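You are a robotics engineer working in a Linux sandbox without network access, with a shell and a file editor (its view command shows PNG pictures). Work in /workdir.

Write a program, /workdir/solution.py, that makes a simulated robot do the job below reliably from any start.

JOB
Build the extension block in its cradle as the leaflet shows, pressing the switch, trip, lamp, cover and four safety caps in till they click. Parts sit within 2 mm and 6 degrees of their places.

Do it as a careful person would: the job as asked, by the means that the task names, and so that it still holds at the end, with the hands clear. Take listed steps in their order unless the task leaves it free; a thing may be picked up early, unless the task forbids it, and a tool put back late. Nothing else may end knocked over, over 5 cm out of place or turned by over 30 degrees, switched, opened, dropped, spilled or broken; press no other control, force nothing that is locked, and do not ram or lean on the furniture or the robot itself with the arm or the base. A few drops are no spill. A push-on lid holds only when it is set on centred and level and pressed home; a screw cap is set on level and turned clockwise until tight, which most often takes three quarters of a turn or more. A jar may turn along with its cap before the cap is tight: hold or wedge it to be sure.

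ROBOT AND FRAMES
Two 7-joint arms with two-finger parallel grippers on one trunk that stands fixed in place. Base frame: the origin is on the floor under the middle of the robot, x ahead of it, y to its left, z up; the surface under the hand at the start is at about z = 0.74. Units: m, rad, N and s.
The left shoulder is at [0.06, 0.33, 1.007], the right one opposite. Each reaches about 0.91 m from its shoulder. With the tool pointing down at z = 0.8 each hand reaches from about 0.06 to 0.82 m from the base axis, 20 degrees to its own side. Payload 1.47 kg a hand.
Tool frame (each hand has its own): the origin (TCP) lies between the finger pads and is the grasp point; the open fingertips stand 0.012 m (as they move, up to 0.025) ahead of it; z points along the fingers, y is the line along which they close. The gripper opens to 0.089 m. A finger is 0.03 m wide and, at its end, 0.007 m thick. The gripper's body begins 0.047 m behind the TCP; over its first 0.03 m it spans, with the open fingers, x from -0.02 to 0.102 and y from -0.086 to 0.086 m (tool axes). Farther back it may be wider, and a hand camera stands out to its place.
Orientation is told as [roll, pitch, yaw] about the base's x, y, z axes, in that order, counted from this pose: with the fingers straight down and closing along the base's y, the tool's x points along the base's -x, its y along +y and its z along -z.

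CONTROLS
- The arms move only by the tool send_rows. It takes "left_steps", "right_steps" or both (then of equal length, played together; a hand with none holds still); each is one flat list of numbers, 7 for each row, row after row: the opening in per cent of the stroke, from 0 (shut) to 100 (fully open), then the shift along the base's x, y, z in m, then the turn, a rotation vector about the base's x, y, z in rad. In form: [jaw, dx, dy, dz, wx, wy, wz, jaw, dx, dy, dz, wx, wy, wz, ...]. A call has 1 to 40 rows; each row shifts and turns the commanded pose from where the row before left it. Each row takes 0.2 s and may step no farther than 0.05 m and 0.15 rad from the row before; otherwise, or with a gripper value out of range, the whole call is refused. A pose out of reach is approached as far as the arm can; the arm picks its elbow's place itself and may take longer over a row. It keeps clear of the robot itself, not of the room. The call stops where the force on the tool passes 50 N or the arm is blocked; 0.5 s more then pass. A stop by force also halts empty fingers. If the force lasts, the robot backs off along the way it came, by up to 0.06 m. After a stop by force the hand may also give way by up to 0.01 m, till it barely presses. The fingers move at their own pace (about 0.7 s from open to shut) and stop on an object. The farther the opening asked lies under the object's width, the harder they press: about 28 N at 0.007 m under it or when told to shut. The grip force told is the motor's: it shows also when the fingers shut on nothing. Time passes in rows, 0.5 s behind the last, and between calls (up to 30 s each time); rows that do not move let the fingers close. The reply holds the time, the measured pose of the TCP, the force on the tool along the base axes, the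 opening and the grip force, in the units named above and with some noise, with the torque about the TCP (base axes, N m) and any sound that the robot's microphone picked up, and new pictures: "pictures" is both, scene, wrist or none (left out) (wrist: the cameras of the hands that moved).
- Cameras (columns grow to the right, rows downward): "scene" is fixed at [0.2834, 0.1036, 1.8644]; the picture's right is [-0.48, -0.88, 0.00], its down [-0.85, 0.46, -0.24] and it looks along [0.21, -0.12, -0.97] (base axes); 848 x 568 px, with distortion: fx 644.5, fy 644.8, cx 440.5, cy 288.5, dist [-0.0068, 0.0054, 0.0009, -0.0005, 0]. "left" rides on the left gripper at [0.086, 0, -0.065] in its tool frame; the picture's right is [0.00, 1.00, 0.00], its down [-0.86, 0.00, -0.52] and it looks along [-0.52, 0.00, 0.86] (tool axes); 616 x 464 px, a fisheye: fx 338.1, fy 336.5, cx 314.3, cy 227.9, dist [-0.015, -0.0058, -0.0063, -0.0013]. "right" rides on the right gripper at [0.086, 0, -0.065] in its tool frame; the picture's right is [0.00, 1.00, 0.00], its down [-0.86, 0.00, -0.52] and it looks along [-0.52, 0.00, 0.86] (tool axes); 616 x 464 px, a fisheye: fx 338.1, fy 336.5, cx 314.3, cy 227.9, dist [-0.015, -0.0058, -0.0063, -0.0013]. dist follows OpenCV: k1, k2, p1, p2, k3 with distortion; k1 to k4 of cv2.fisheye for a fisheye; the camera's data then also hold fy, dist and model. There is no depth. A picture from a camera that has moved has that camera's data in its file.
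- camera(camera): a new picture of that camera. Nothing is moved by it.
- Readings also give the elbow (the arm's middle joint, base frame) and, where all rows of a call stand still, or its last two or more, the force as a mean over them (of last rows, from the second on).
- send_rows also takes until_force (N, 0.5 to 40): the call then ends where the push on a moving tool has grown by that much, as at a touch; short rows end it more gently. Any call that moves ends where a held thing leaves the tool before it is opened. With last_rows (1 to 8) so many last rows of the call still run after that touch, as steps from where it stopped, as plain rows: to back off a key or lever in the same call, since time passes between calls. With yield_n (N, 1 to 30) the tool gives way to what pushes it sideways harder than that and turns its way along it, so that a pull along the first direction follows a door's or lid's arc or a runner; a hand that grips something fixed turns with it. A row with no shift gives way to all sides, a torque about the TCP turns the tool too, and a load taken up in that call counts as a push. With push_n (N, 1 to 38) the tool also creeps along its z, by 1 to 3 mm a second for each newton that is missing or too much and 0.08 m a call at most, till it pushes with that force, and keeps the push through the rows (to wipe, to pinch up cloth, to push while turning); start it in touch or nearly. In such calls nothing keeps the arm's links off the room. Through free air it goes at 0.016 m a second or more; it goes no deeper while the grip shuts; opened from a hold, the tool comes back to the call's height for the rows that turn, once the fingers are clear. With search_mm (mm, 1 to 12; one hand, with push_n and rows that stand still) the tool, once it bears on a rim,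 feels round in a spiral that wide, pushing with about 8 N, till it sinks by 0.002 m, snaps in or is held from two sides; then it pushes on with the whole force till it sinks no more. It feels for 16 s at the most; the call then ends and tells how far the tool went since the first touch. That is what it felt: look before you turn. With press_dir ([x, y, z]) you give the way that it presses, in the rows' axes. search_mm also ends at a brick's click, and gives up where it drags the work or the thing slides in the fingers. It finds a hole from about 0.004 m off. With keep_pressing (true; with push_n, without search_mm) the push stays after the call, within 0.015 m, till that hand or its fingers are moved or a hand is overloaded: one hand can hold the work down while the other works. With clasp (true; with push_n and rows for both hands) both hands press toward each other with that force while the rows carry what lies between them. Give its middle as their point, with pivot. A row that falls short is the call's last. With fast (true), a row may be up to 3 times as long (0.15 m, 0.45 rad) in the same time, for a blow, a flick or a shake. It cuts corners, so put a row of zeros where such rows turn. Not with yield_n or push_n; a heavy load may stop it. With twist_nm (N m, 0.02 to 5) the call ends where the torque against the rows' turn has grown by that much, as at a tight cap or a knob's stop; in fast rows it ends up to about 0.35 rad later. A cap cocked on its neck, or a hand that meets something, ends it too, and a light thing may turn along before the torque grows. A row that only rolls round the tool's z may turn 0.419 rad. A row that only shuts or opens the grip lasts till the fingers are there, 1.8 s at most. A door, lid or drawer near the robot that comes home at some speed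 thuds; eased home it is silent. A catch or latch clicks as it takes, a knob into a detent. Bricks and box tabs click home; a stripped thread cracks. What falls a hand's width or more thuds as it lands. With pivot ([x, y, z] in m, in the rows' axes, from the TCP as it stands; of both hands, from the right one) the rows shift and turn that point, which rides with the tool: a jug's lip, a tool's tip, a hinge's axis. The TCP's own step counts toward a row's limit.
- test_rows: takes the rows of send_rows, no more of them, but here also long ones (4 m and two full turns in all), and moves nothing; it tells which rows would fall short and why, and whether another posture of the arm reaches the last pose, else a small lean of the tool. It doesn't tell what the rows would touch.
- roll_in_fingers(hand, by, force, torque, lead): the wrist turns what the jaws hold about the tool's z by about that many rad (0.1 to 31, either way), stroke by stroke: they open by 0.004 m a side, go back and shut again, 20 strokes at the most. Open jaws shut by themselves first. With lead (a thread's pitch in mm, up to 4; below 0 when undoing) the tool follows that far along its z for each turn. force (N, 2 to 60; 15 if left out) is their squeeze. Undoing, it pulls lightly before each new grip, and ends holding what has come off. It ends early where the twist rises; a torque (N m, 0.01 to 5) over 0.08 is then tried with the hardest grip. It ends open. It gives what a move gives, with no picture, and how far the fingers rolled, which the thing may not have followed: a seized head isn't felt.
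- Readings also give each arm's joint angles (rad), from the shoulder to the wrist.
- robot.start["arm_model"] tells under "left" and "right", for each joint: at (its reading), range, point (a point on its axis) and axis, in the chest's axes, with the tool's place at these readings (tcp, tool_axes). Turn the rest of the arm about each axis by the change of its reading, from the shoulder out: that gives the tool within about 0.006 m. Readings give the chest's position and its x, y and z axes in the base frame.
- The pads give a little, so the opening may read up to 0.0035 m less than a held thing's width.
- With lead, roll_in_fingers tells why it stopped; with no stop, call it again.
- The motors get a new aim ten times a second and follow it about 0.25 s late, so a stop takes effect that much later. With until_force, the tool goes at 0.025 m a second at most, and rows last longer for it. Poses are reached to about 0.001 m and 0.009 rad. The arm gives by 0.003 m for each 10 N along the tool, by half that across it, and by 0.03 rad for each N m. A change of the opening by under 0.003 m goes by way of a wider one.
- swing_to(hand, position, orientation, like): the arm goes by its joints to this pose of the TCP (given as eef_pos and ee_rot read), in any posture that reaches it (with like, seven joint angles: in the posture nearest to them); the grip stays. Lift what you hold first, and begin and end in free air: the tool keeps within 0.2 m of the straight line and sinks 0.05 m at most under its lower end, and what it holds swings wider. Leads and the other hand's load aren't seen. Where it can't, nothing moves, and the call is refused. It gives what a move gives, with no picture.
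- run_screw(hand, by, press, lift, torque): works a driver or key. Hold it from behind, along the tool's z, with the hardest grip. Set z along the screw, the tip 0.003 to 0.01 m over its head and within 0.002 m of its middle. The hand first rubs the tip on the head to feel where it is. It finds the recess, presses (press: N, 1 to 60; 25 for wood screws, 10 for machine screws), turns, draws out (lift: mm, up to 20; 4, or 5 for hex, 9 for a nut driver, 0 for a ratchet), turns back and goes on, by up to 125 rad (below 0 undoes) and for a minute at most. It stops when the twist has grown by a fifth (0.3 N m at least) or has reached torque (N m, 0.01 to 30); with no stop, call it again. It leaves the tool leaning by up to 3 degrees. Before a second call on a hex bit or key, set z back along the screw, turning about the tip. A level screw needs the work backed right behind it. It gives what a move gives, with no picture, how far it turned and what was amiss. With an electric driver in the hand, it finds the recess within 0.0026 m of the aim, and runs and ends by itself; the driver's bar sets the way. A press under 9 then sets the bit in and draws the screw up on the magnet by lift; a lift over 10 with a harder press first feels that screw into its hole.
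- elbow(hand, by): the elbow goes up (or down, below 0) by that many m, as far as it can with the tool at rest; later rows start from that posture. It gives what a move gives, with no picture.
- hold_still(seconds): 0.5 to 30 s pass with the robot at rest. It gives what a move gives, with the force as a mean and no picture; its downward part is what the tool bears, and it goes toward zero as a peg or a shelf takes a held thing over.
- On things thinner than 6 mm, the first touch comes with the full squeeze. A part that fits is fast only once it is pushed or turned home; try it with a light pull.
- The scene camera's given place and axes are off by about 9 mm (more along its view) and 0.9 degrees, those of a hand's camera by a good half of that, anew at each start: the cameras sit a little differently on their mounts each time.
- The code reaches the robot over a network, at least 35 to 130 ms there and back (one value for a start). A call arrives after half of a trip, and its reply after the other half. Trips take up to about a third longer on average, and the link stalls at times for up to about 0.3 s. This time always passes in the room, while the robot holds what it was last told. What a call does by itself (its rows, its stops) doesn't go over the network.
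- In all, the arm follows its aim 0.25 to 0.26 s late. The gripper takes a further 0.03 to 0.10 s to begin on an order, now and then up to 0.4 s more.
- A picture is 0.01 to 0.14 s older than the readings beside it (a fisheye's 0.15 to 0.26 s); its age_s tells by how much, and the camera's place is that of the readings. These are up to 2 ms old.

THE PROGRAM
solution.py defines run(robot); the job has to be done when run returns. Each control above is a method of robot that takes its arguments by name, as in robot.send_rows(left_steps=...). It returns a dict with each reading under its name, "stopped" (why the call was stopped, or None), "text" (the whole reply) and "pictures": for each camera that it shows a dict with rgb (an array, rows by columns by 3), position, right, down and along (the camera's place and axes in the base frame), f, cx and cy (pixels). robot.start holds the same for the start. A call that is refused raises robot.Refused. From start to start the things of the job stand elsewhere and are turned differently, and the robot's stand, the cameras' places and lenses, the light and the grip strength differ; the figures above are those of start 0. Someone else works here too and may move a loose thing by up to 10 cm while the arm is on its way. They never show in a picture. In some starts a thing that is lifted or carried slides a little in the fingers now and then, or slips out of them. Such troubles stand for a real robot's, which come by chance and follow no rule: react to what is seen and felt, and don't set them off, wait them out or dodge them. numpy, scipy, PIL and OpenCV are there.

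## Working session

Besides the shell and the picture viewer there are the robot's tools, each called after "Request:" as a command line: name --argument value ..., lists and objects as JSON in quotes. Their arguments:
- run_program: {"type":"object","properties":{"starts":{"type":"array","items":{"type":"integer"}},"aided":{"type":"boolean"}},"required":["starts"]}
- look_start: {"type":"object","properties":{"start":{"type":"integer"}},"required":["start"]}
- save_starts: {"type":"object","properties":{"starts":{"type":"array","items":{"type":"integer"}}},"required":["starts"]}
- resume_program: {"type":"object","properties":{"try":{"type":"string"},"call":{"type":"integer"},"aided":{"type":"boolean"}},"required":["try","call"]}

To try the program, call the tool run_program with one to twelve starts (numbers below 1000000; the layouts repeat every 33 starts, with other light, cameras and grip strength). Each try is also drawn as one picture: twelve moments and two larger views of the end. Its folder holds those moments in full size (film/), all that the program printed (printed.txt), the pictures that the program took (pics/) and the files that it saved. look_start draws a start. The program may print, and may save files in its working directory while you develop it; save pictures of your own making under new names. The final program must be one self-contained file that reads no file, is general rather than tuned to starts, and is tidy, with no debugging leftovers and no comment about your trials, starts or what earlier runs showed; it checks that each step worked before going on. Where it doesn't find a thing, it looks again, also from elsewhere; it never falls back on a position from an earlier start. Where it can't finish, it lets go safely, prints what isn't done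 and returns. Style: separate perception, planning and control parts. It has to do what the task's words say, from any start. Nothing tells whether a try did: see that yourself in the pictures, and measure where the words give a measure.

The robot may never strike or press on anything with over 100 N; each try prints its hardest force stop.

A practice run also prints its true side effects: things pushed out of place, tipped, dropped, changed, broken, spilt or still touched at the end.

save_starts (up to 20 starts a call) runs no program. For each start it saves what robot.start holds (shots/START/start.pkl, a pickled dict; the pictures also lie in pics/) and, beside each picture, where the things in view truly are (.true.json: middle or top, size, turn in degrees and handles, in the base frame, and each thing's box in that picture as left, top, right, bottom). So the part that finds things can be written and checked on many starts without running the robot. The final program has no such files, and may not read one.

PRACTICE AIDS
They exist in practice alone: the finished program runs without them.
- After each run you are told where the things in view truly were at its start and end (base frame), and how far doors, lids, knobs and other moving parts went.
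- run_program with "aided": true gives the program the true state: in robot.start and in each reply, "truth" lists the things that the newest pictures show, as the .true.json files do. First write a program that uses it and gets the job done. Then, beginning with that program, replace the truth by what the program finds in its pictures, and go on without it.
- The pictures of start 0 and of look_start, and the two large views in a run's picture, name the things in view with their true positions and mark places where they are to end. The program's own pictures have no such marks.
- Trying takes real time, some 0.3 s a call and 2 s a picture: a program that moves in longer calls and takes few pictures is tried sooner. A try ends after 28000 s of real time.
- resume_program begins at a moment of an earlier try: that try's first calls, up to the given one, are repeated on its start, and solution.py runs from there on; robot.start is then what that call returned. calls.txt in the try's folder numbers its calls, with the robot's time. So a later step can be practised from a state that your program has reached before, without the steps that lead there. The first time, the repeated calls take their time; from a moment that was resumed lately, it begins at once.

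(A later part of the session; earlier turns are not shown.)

View /workdir/v/a.png

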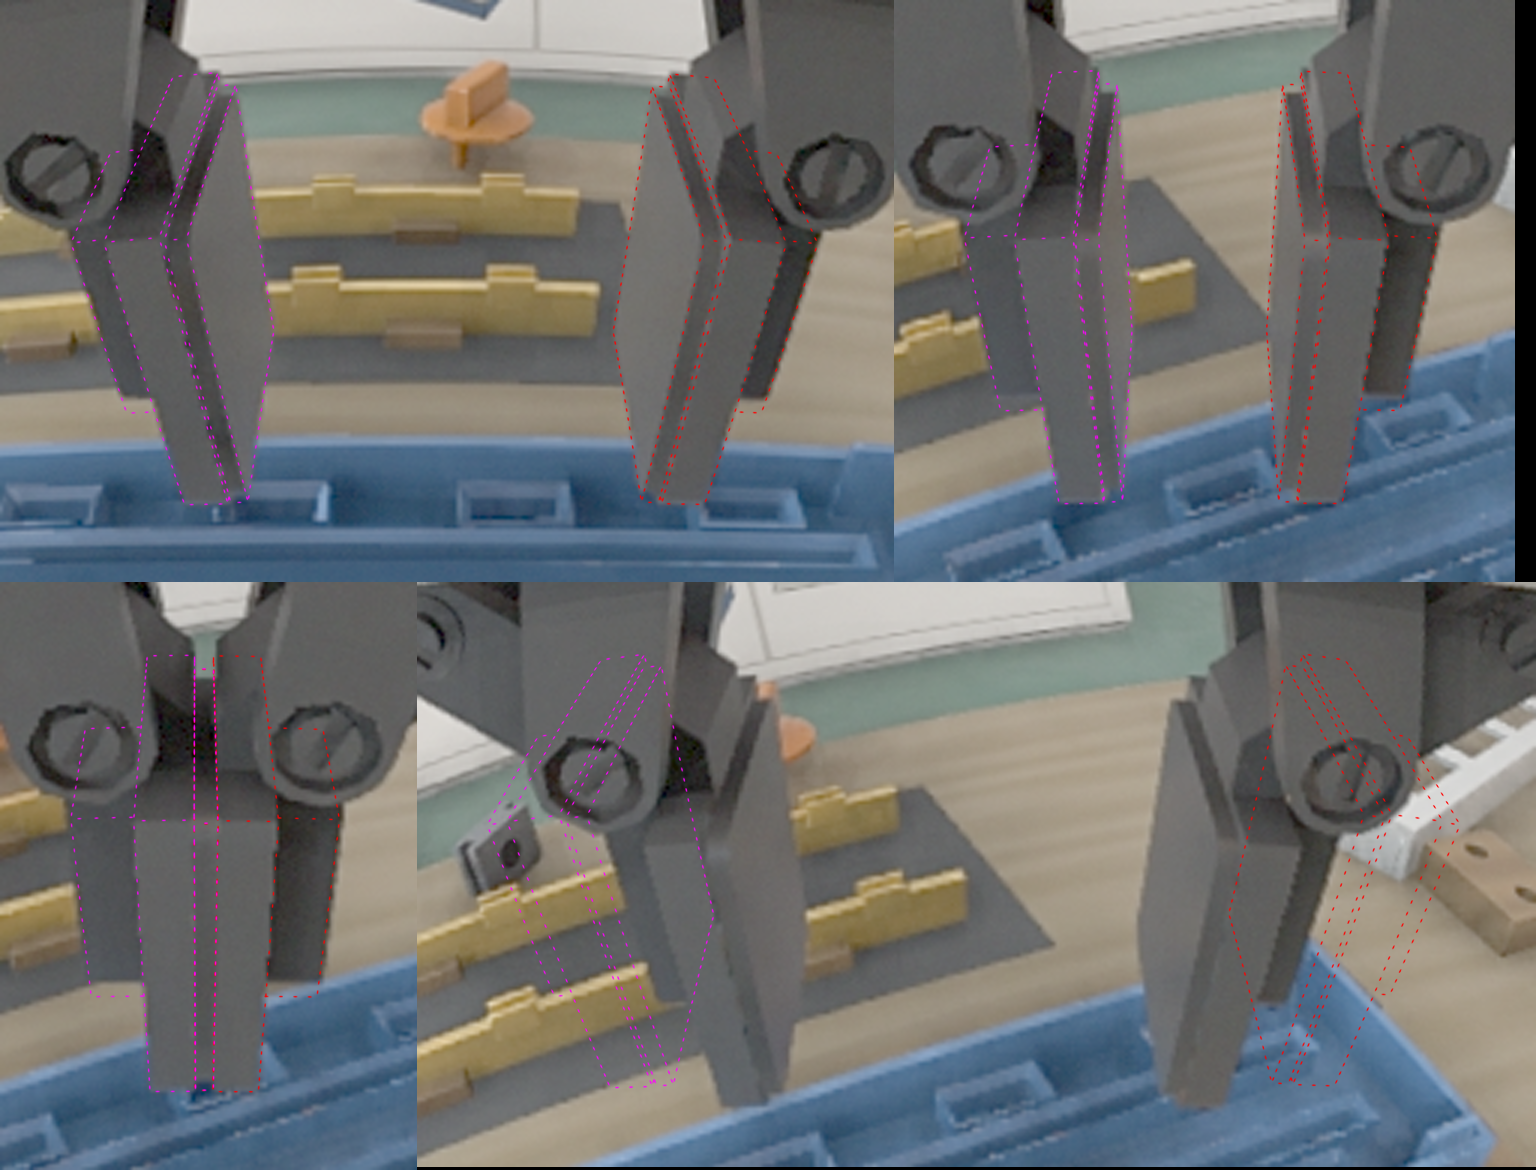

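```bash
cd /workdir && ls -la . src dev && cat src/10_geometry.py
```

```text
.:
total 52
drwxr-xr-x  9 agent agent 4096 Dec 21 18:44 .
drwxr-xr-x 22 root  root  4096 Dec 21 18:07 ..
drwxr-xr-x  2 agent agent 4096 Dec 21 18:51 dev
-rw-r--r--  1 agent agent  882 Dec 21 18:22 mont.py
drwxr-xr-x  2 agent agent 4096 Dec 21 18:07 pics
drwxr-xr-x  8 agent agent 4096 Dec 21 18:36 runs
drwxr-xr-x 42 agent agent 4096 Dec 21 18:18 shots
-rw-r--r--  1 agent agent 5415 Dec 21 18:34 solution.py
drwxr-xr-x  2 agent agent 4096 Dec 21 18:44 src
drwxr-xr-x  3 agent agent 4096 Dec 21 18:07 start0
-rw-r--r--  1 agent agent  256 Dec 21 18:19 tr.py
drwxr-xr-x  2 agent agent 4096 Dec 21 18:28 v

dev:
total 88
drwxr-xr-x 2 agent agent 4096 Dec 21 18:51 .
drwxr-xr-x 9 agent agent 4096 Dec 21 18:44 ..
-rw-r--r-- 1 agent agent 2715 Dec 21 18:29 ba.py
-rw-r--r-- 1 agent agent 3142 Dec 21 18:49 cal.pkl
-rw-r--r-- 1 agent agent 2013 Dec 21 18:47 cal0.py
-rw-r--r-- 1 agent agent 3342 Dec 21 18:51 cal2.pkl
-rw-r--r-- 1 agent agent 2508 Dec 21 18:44 core.py
-rw-r--r-- 1 agent agent 3055 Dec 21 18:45 dimfit.py
-rw-r--r-- 1 agent agent 1080 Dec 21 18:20 e1.py
-rw-r--r-- 1 agent agent  999 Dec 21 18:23 e2.py
-rw-r--r-- 1 agent agent 3631 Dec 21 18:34 e3.py
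-rw-r--r-- 1 agent agent  816 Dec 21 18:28 geo.py
-rw-r--r-- 1 agent agent  144 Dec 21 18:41 logs.py
-rw-r--r-- 1 agent agent 1430 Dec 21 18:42 ortho0.py
-rw-r--r-- 1 agent agent  510 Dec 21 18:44 t1.py
-rw-r--r-- 1 agent agent 1881 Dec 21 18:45 t2.py
-rw-r--r-- 1 agent agent  597 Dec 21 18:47 t3.py
-rw-r--r-- 1 agent agent 1216 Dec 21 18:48 t4.py
-rw-r--r-- 1 agent agent 1418 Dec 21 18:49 t5.py
-rw-r--r-- 1 agent agent 1268 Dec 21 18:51 t6.py
-rw-r--r-- 1 agent agent 3679 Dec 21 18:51 t7.py
-rw-r--r-- 1 agent agent 1784 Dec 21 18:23 xlib.py

src:
total 36
drwxr-xr-x 2 agent agent 4096 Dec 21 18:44 .
drwxr-xr-x 9 agent agent 4096 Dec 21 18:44 ..
-rw-r--r-- 1 agent agent 7890 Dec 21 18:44 10_geometry.py
-rw-r--r-- 1 agent agent 4442 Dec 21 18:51 20_models.py
-rw-r--r-- 1 agent agent 8397 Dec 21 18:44 30_view.py
import itertools

import cv2
import numpy as np
from scipy.spatial import ConvexHull
from scipy.spatial.transform import Rotation

cv2.setNumThreads(1)

# ======================================================================================
# Geometry: poses (4 x 4 matrices) and shapes made of convex solids
# ======================================================================================

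MM = 0.001
X, Y, Z = np.eye(3)


def pose_of(rotation=None, position=(0, 0, 0)):
    pose = np.eye(4)
    if rotation is not None:
        pose[:3, :3] = rotation
    pose[:3, 3] = position
    return pose


def turn(vector):
    """Rotation matrix of a rotation vector."""
    return cv2.Rodrigues(np.asarray(vector, float))[0]


def turn_between(start, end):
    """Rotation vector (outer axes) that takes the attitude of one pose to another's."""
    return Rotation.from_matrix(end[:3, :3] @ start[:3, :3].T).as_rotvec()


def inverse(pose):
    return pose_of(pose[:3, :3].T, -pose[:3, 3] @ pose[:3, :3])


def apply(pose, points):
    return points @ pose[:3, :3].T + pose[:3, 3]


def shifted(pose, shift):
    return pose_of(pose[:3, :3], pose[:3, 3] + shift)


def nudged(pose, step):
    """The pose shifted by step[:3] and turned about its own origin by step[3:]."""
    return pose_of(turn(step[3:]) @ pose[:3, :3], pose[:3, 3] + step[:3])


def step_between(start, end):
    return np.r_[end[:3, 3] - start[:3, 3], turn_between(start, end)]


def norm(vectors):
    return np.sqrt(np.sum(np.square(vectors), axis=-1))


def unit(vectors):
    return vectors / np.maximum(norm(vectors), 1e-12)[..., None]


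def perpendicular(direction):
    return unit(np.cross(direction, np.eye(3)[np.argmin(np.abs(direction))]))


def shortest_turn(start, end):
    """Smallest rotation that takes one unit vector to another."""
    axis = np.cross(start, end)
    angle = np.arctan2(norm(axis), start @ end)
    return turn(angle * (unit(axis) if norm(axis) > 1e-9 else perpendicular(start)))


class Solid:
    """A convex solid of one colour; its corners are given in millimetres."""

    def __init__(self, colour, corners):
        self.colour = colour
        self.corners = np.asarray(corners, float) * MM
        hull = ConvexHull(self.corners)
        alike = hull.equations[:, :3] @ hull.equations[:, :3].T > 1 - 1e-7
        first, face_of = np.unique(alike.argmax(axis=1), return_inverse=True)
        self.planes = hull.equations[first]
        self.edges = [(*self.corners[np.delete(hull.simplices[a], k)], face_of[a], face_of[b])
                      for a, neighbours in enumerate(hull.neighbors)
                      for k, b in enumerate(neighbours) if face_of[a] < face_of[b]]

    def skin(self, pitch):
        """Rows of (point, normal, area), spread evenly over the faces."""
        rows = []
        for plane in self.planes:
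            face = self.corners[np.abs(self.corners @ plane[:3] + plane[3]) < 1e-6]
            along = unit(face[1:] - face[0])[np.argmin(norm(face[1:] - face[0]))]
            axes = np.array([along, np.cross(plane[:3], along)])
            flat = (face - face[0]) @ axes.T
            low, size = flat.min(axis=0), np.ptp(flat, axis=0)
            counts = np.ceil(size / pitch - 0.01).astype(int).clip(1)
            grid = np.array(list(itertools.product(*[(np.arange(n) + 0.5) / n for n in counts])))
            points = face[0] + (low + grid * size) @ axes
            for point in points[(points @ self.planes[:, :3].T + self.planes[:, 3]).max(axis=1) < 1e-6]:
                rows.append([*point, *plane[:3], np.prod(size / counts)])
        return np.array(rows)


def box(colour, x, y, z, taper=(0, 0)):
    """A box; a plain number is a centred size, a pair a range. The top may be drawn in."""
    x, y = [(-s / 2, s / 2) if np.isscalar(s) else s for s in (x, y)]
    return Solid(colour, [(x[i] + (1 - 2 * i) * k * taper[0], y[j] + (1 - 2 * j) * k * taper[1], z[k])
                          for i, j, k in itertools.product((0, 1), repeat=3)])


def rod(colour, profile, at=(0, 0), sides=20, axis="z"):
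    """A round solid from (height, diameter) pairs along the z or x axis."""
    angles = (np.arange(sides) + 0.5) * 2 * np.pi / sides
    scale = 1 / (1 + np.cos(np.pi / sides))
    corners = np.array([(at[0] + d * scale * np.cos(a), at[1] + d * scale * np.sin(a), h)
                        for h, d in profile for a in angles])
    return Solid(colour, corners if axis == "z" else corners[:, [2, 0, 1]])


class Shape:
    """A union of solids, sampled along its edges and over its skin."""

    def __init__(self, solids, pitch=2.5):
        self.solids = solids
        self.pitch = pitch * MM
        self.planes = np.vstack([s.planes for s in solids])
        self.first_plane = np.cumsum([0] + [len(s.planes) for s in solids[:-1]])
        self.corners = np.vstack([s.corners for s in solids])
        self.low, self.high = self.corners.min(axis=0), self.corners.max(axis=0)
        self.radius = norm(self.corners).max()
        self.colours = sorted({s.colour for s in solids})
        self._sample_edges()
        self._sample_skin()

    def _sample_edges(self):
        points, tangents, faces = [], [], []
        for solid, first in zip(self.solids, self.first_plane):
            for start, end, a, b in solid.edges:
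                count = max(1, round(norm(end - start) / self.pitch))
                for share in (np.arange(count) + 0.5) / count:
                    points.append(start + share * (end - start))
                    tangents.append(unit(end - start))
                    faces.append((first + a, first + b))
        points, tangents, faces = np.array(points), np.array(tangents), np.array(faces)
        normals = self.planes[faces, :3]
        angles = (np.arange(24) + 0.5) * np.pi / 12
        ring = (np.cos(angles)[:, None] * normals[:, None, 0]
                + np.sin(angles)[:, None] * np.cross(tangents, normals[:, 0])[:, None])
        free = np.array([self.distance(points + 0.05 * MM * ring[:, k]) > 0 for k in range(len(angles))]).T
        crease = (free.sum(axis=1) >= 3) & (free.sum(axis=1) != len(angles) // 2)
        smooth = np.sum(normals[:, 0] * normals[:, 1], axis=1) > 0.84
        keep = crease | (smooth & (free.sum(axis=1) >= len(angles) // 2))
        self.edge_points, self.edge_tangents, self.edge_faces = points[keep], tangents[keep], faces[keep]
        self.edge_normals, self.edge_smooth = normals[keep], smooth[keep]
        self.edge_outward = unit(np.sum(ring * free[..., None], axis=1))[keep]

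    def _sample_skin(self):
        skins = [s.skin(self.pitch) for s in self.solids]
        colours = np.concatenate([[s.colour] * len(skin) for s, skin in zip(self.solids, skins)])
        skin = np.vstack(skins)
        keep = self.distance(skin[:, :3] + 0.02 * MM * skin[:, 3:6]) > 0
        self.skin_points, self.skin_normals, self.skin_areas = skin[keep, :3], skin[keep, 3:6], skin[keep, 6]
        self.skin_colours = colours[keep]

    def distance(self, points):
        """Signed distance of points from the shape (never too large)."""
        heights = points @ self.planes[:, :3].T + self.planes[:, 3]
        return np.maximum.reduceat(heights, self.first_plane, axis=1).min(axis=1)

    def crosses(self, eye, points, until=1.0):
        """Whether the line from the eye to each point (`until` times as far) meets the shape."""
        height = (self.planes[:, :3] @ eye + self.planes[:, 3]).astype(np.float32)
        rate = (points - eye).astype(np.float32) @ self.planes[:, :3].T.astype(np.float32)
        rate[rate == 0] = 1e-12
        share = -height / rate
        enters = np.maximum.reduceat(np.where(rate < 0, share, 0), self.first_plane, axis=1)
        leaves = np.minimum.reduceat(np.where(rate > 0, share, until), self.first_plane, axis=1)
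        return (np.maximum(enters, 0) < np.minimum(leaves, until)).any(axis=1)
```

```bash
cd /workdir && cat src/20_models.py src/30_view.py
```

```text
# ======================================================================================
# What the things look like (millimetres, z up from each thing's foot)
# ======================================================================================

(MAT, WOOD, PAD, BLUE, BLACK, SLATE, GREY, WHITE,
 ORANGE, BRASS, YELLOW, RED, GREEN, HOLE) = range(14)
BOTH = (-1, 1)


def pocket(x, y, length, width, top, wall=1.9):
    """The four chamfered walls of a pocket in the lower shell."""
    signs = np.array([(-1, -1), (1, -1), (1, 1), (-1, 1), (-1, -1)])
    outer = np.array([x, y]) + signs * np.array([length, width]) / 2
    inner = outer - signs * wall
    return [Solid(BLUE, [(*ring[k], z) for k in (i, i + 1)
                         for ring, z in ((outer, FLOOR), (outer, top), (inner, FLOOR), (inner, top - 1.75))])
            for i in range(4)]


FLOOR = 2.5
OUTLETS = (-22, 18, 58, 98)
SHELL = Shape(
    [box(BLUE, 264, 58, (0, FLOOR)), box(BLUE, (129.5, 132), 58, (0, 15)), box(BLUE, (-132, -129.5), 58, (0, 3.8))]
    + [box(BLUE, 264, sorted((26.5 * s, 29 * s)), (0, 15)) for s in BOTH]
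    + [box(BLUE, (-132, -129.5), sorted((8.3 * s, 29 * s)), (0, 15)) for s in BOTH]
    + [box(BLUE, (x - 6, x + 6), sorted((24.1 * s, 26.1 * s)), (FLOOR, 19)) for s in BOTH for x in (-104, 122)]
    + pocket(-112.9, 0, 18.4, 28.6, 6) + pocket(-87, 0, 24.6, 34.6, 7.2) + pocket(-57, -11, 20.6, 22.6, 7.2)
    + [rod(BLUE, [(FLOOR, 14.9), (10.1, 14.9)], at=(-57, 14))]
    + [wall for s in BOTH for wall in pocket(38, 9.5 * s, 160.5, 7.35, 9.7)]
    + [wall for s in BOTH for x in OUTLETS for wall in pocket(x, 19.5 * s, 18.8, 9.25, 9.1)], pitch=5)

RAIL = Shape([box(BRASS, 156, 3, (0, 12))]
             + [box(BRASS, (x - 5, x + 5), sorted((1.5 * s, 3 * s)), (9, 15))
                for x in (-60, -20, 20, 60) for s in BOTH], pitch=3)
TERMINAL = Shape([box(WHITE, 14, 24, (0, 14))]
                 + [rod(BRASS, [(14, 4.8), (14.6, 4.8)], at=(3.5 * a, 5.5 * b), sides=12) for a in BOTH for b in BOTH]
                 + [rod(HOLE, [(-7.1, 4), (7.1, 4)], at=(5.5 * s, 6), sides=12, axis="x") for s in BOTH], pitch=2)
ENTRY = Shape([box(SLATE, 4, 15.6, (0, 18))]
              + [box(SLATE, sorted((2 * s, 4.3 * s)), 22, (0, 18)) for s in BOTH]
              + [rod(HOLE, [(-4.4, 7.4), (4.4, 7.4)], at=(0, 9), sides=12, axis="x")], pitch=2)
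SWITCH = Shape([box(BLACK, 20, 30, (0, 26)), box(RED, 17, 27, (26, 31)), box(RED, 17, 27, (31, 33), (1.5, 1.5))])
TRIP = Shape([box(BLACK, 16, 18, (0, 25)), rod(YELLOW, [(25, 8.5), (31.5, 8.5), (33, 6)], sides=16)], pitch=2)
LAMP = Shape([rod(GREEN, [(0, 10), (25, 10)], sides=16),
              rod(GREEN, [(25, 8.4), (29.5, 8.4), (32, 4.5)], sides=16)], pitch=2)
INSERT = Shape([box(GREY, 34, 45, (15, 25)), box(GREY, 30, 41, (25, 29))]
               + [box(GREY, 14, sorted((17 * s, 22 * s)), (0, 15)) for s in BOTH]
               + [rod(HOLE, [(14.9, 6.4), (29.1, 6.4)], at=(0, 9.5 * s), sides=12) for s in BOTH], pitch=3)
CAP = Shape([rod(ORANGE, [(12, 29), (14, 29)], sides=28), box(ORANGE, 6, 24, (14, 26))]
            + [rod(ORANGE, [(0, 2), (2, 4), (12, 4)], at=(0, 9.5 * s), sides=12) for s in BOTH], pitch=2)
COVER_BARS = ((-132, -97), (-79, -37.5), (-6.5, 2.5), (33.5, 42.5), (73.5, 82.5), (113.5, 132))
COVER = Shape([box(WHITE, x, 58, (13.8, 16)) for x in COVER_BARS]
              + [box(WHITE, 264, sorted((21 * s, 29 * s)), (13.8, 16)) for s in BOTH]
              + [box(WHITE, (-97, -79), sorted((14 * s, 29 * s)), (13.8, 16)) for s in BOTH]
              + [box(WHITE, 264, sorted((26.8 * s, 29 * s)), (0, 16)) for s in BOTH]
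              + [box(WHITE, sorted((129.8 * s, 132 * s)), 58, (0, 16)) for s in BOTH]
              + [rod(HOLE, [(13.7, d), (16.1, d)], at=(-58, y), sides=12) for y, d in ((14, 9.5), (-11, 9.5))], pitch=5)

# One finger: y outward from the face of its pad, z back from its tip (negative).
FINGER = Shape([box(BLACK, 29.2, (0.2, 2.3), (-37.9, -0.2)), box(BLACK, 31.4, (2.3, 7.35), (-39, -1.3)),
                box(BLACK, 16.5, (7.35, 13.8), (-36, -10.3))], pitch=2)


def fingertip_lead(opening):
    """How far the linkage puts the fingertips ahead of the tool's origin at an opening."""
    return np.sqrt(0.055 ** 2 - (opening / 2 - 0.009) ** 2) - 0.0299


def finger_poses(opening):
    """The two fingers' poses in the tool frame."""
    return [pose_of(np.diag([s, s, 1.0]), (0, s * opening / 2, fingertip_lead(opening))) for s in BOTH]


# ======================================================================================
# Perception: pictures, and fitting shapes to their edges
# ======================================================================================

NOMINAL_MOUNT = pose_of(turn([-0.4257, -0.4255, 1.5276]), (0.0863, 0, -0.0646))


def sample(image, pixels):
    """Bilinear samples of an image at an array of (column, row) places."""
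    flat = pixels.reshape(-1, 2).astype(np.float32)
    count = len(flat)
    flat = np.resize(flat, (count // 1024 + 1, 1024, 2))
    values = cv2.remap(image, flat, None, cv2.INTER_LINEAR, borderMode=cv2.BORDER_REPLICATE)
    return values.reshape(-1, *image.shape[2:])[:count].reshape(*pixels.shape[:-1], *image.shape[2:])


class Lens:
    """The equidistant fisheye model of a hand camera."""

    def __init__(self, picture):
        self.focal = np.array([picture["f"], picture.get("fy", picture["f"])])
        self.centre = np.array([picture["cx"], picture["cy"]])
        self.terms = np.r_[np.asarray(picture["dist"], float)[3::-1], 1.0]
        self.size = np.array(picture["rgb"].shape[1::-1])

    def project(self, points):
        off_axis = np.hypot(points[..., 0], points[..., 1]) + 1e-12
        angle = np.minimum(np.arctan2(off_axis, points[..., 2]), 1.3)
        return points[..., :2] * (angle * np.polyval(self.terms, angle ** 2) / off_axis)[..., None] \
            * self.focal + self.centre

    def rays(self, pixels):
        flat = (pixels - self.centre) / self.focal
        bent = norm(flat) + 1e-12
        angle = bent
        for _ in range(6):
            angle = bent / np.polyval(self.terms, angle ** 2)
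        return np.concatenate([flat * (np.sin(angle) / bent)[..., None], np.cos(angle)[..., None]], axis=-1)

    def covers(self, pixels, margin=3):
        inside = ((pixels > margin) & (pixels < self.size - 1 - margin)).all(axis=-1)
        return inside & (norm((pixels - self.centre) / self.focal) < 0.96)


class View:
    """One picture of a hand camera, with the tool's pose and opening at that moment."""

    def __init__(self, picture, tool, opening, mount):
        self.lens = Lens(picture)
        self.rgb = np.asarray(picture["rgb"], np.uint8)
        self.tool, self.opening = tool, opening
        self.set_mount(mount)

    def set_mount(self, mount):
        self.camera = self.tool @ mount
        self.eye = self.camera[:3, 3]

    def project(self, points):
        return self.lens.project((points - self.eye) @ self.camera[:3, :3])

    def rays(self, pixels):
        return self.lens.rays(pixels) @ self.camera[:3, :3].T

    def on_level(self, pixels, height):
        """Where the pixels' rays meet a level plane."""
        rays = self.rays(pixels)
        return self.eye + rays * ((height - self.eye[2]) / np.minimum(rays[..., 2:], -1e-3))

    def fingers(self):
        return [(FINGER, self.tool @ pose) for pose in finger_poses(self.opening)]

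    def hidden(self, points, blockers):
        """Which points lie behind one of the (shape, pose) blockers."""
        hidden = np.zeros(len(points), bool)
        sights = unit(points - self.eye)
        for shape, pose in blockers:
            towards = pose[:3, 3] - self.eye
            near = np.flatnonzero(norm(np.cross(sights, towards)) < shape.radius)
            if len(near):
                back = inverse(pose)
                hidden[near] |= shape.crosses(apply(back, self.eye), apply(back, points[near]))
        return hidden


class Edges:
    """The edges of a posed shape that one view shows, and how far the picture's edges lie off."""

    def __init__(self, view, shape, pose, blockers=(), outline_only=False):
        self.view, self.shape = view, shape
        eye = apply(inverse(pose), view.eye)
        sights = unit(eye - shape.edge_points)
        facing = np.einsum("nkj,nj->nk", shape.edge_normals, sights) > 0
        rim = facing[:, 0] != facing[:, 1]
        keep = rim if outline_only else np.where(shape.edge_smooth, rim, facing.any(axis=1))
        keep = keep & (norm(np.cross(sights, shape.edge_tangents)) > 0.3)
        keep &= view.lens.covers(view.project(apply(pose, shape.edge_points)))
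        index = np.flatnonzero(keep)
        if outline_only:
            aside = unit(np.cross(sights[index], shape.edge_tangents[index]))
            aside *= np.sign(np.sum(aside * shape.edge_normals[index].sum(axis=1), axis=1))[:, None]
            index = index[~shape.crosses(eye, shape.edge_points[index] + 0.6 * MM * aside, until=9.0)]
        else:
            index = index[~shape.crosses(eye, shape.edge_points[index] + 0.1 * MM * shape.edge_outward[index])]
        self.index = index[~view.hidden(apply(pose, shape.edge_points[index]), blockers)]

    def locate(self, pose):
        """Places the edges in the picture. `rates` tells pixels outward per metre of shift."""
        shape, index, view = self.shape, self.index, self.view
        self.points = apply(pose, shape.edge_points[index])
        pixels = view.project(self.points + 1e-4 * np.vstack([np.zeros(3), np.eye(3)])[:, None])
        self.pixels = pixels[0]
        slopes = (pixels[1:] - pixels[0]) / 1e-4
        self.along = unit(np.einsum("jnk,nj->nk", slopes, shape.edge_tangents[index] @ pose[:3, :3].T))
        across = self.along[:, ::-1] * (1, -1)
        rates = np.einsum("jnk,nk->nj", slopes, across)
        outward = shape.edge_normals[index].sum(axis=1) @ pose[:3, :3].T
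        signs = np.where(np.sum(rates * outward, axis=1) < 0, -1.0, 1.0)[:, None]
        self.across, self.rates = across * signs, rates * signs

    def _profiles(self, image, offsets):
        lines = self.pixels[:, None] + offsets[:, None] * self.across[:, None]
        sides = np.array([-1.2, 0, 1.2])[:, None, None, None] * self.along[:, None]
        return sample(image, lines + sides).mean(axis=0)

    def match_outline(self, likeness, reach):
        """Finds where a map of the shape's colours falls off, within `reach` pixels."""
        band = 4
        offsets = np.arange(-reach - band, reach + band + 1.0)
        sums = np.cumsum(self._profiles(likeness, offsets), axis=1)
        inside = (sums[:, band:-band] - sums[:, :-2 * band]) / band
        outside = (sums[:, 2 * band:] - sums[:, band:-band]) / band
        places = offsets[band:-band] + 0.5
        self._choose(np.maximum(inside - outside, 0), places, reach)
        self.weights = np.clip((self.strengths - 0.15) / 0.4, 0, 1)

    def match_contrast(self, reach):
        """Finds the nearest clear change of colour, within `reach` pixels."""
        offsets = np.arange(-reach - 1, reach + 1.01, 0.5)
        profiles = self._profiles(self.view.smooth, offsets)
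        self._choose(norm(profiles[:, 2:] - profiles[:, :-2]), offsets[1:-1], 0.8 * reach)
        self.weights = np.clip((self.strengths - 0.015) / 0.06, 0, 1)

    def _choose(self, response, places, spread):
        middle = response[:, 1:-1]
        peaks = (middle >= response[:, :-2]) & (middle > response[:, 2:])
        best = np.argmax(peaks * np.sqrt(middle) * np.exp(-0.5 * (places[1:-1] / spread) ** 2), axis=1)
        rows = np.arange(len(best))
        before, peak, after = (response[rows, best + k] for k in range(3))
        bend = np.minimum(before - 2 * peak + after, -1e-9)
        self.misses = places[best + 1] + (places[1] - places[0]) * np.clip(0.5 * (before - after) / bend, -1, 1)
        self.strengths = peak * peaks[rows, best]

    def slopes(self, centre):
        """Change of each edge's place per shift of the shape and turn about the centre."""
        return np.hstack([self.rates, np.cross(self.points - centre, self.rates)])


def robust_solve(slopes, misses, weights, scale, stiffness, pull=0.0):
    """Least squares that ignores outliers, with a spring of that stiffness towards `pull`."""
    step = np.zeros(slopes.shape[1])
    spring = stiffness @ (step + pull)
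    for width in (3 * scale, 1.5 * scale, scale, scale):
        share = weights / (1 + ((misses - slopes @ step) / width) ** 2) ** 2 / scale ** 2
        step = np.linalg.solve(slopes.T @ (slopes * share[:, None]) + stiffness, slopes.T @ (share * misses) + spring)
    return step


def stiffness_of(shift, angle):
    """Spring for a pose that is known to about that shift and angle (numbers or triples)."""
    return np.diag(1 / np.r_[np.broadcast_to(shift, 3), np.broadcast_to(angle, 3)] ** 2)
```

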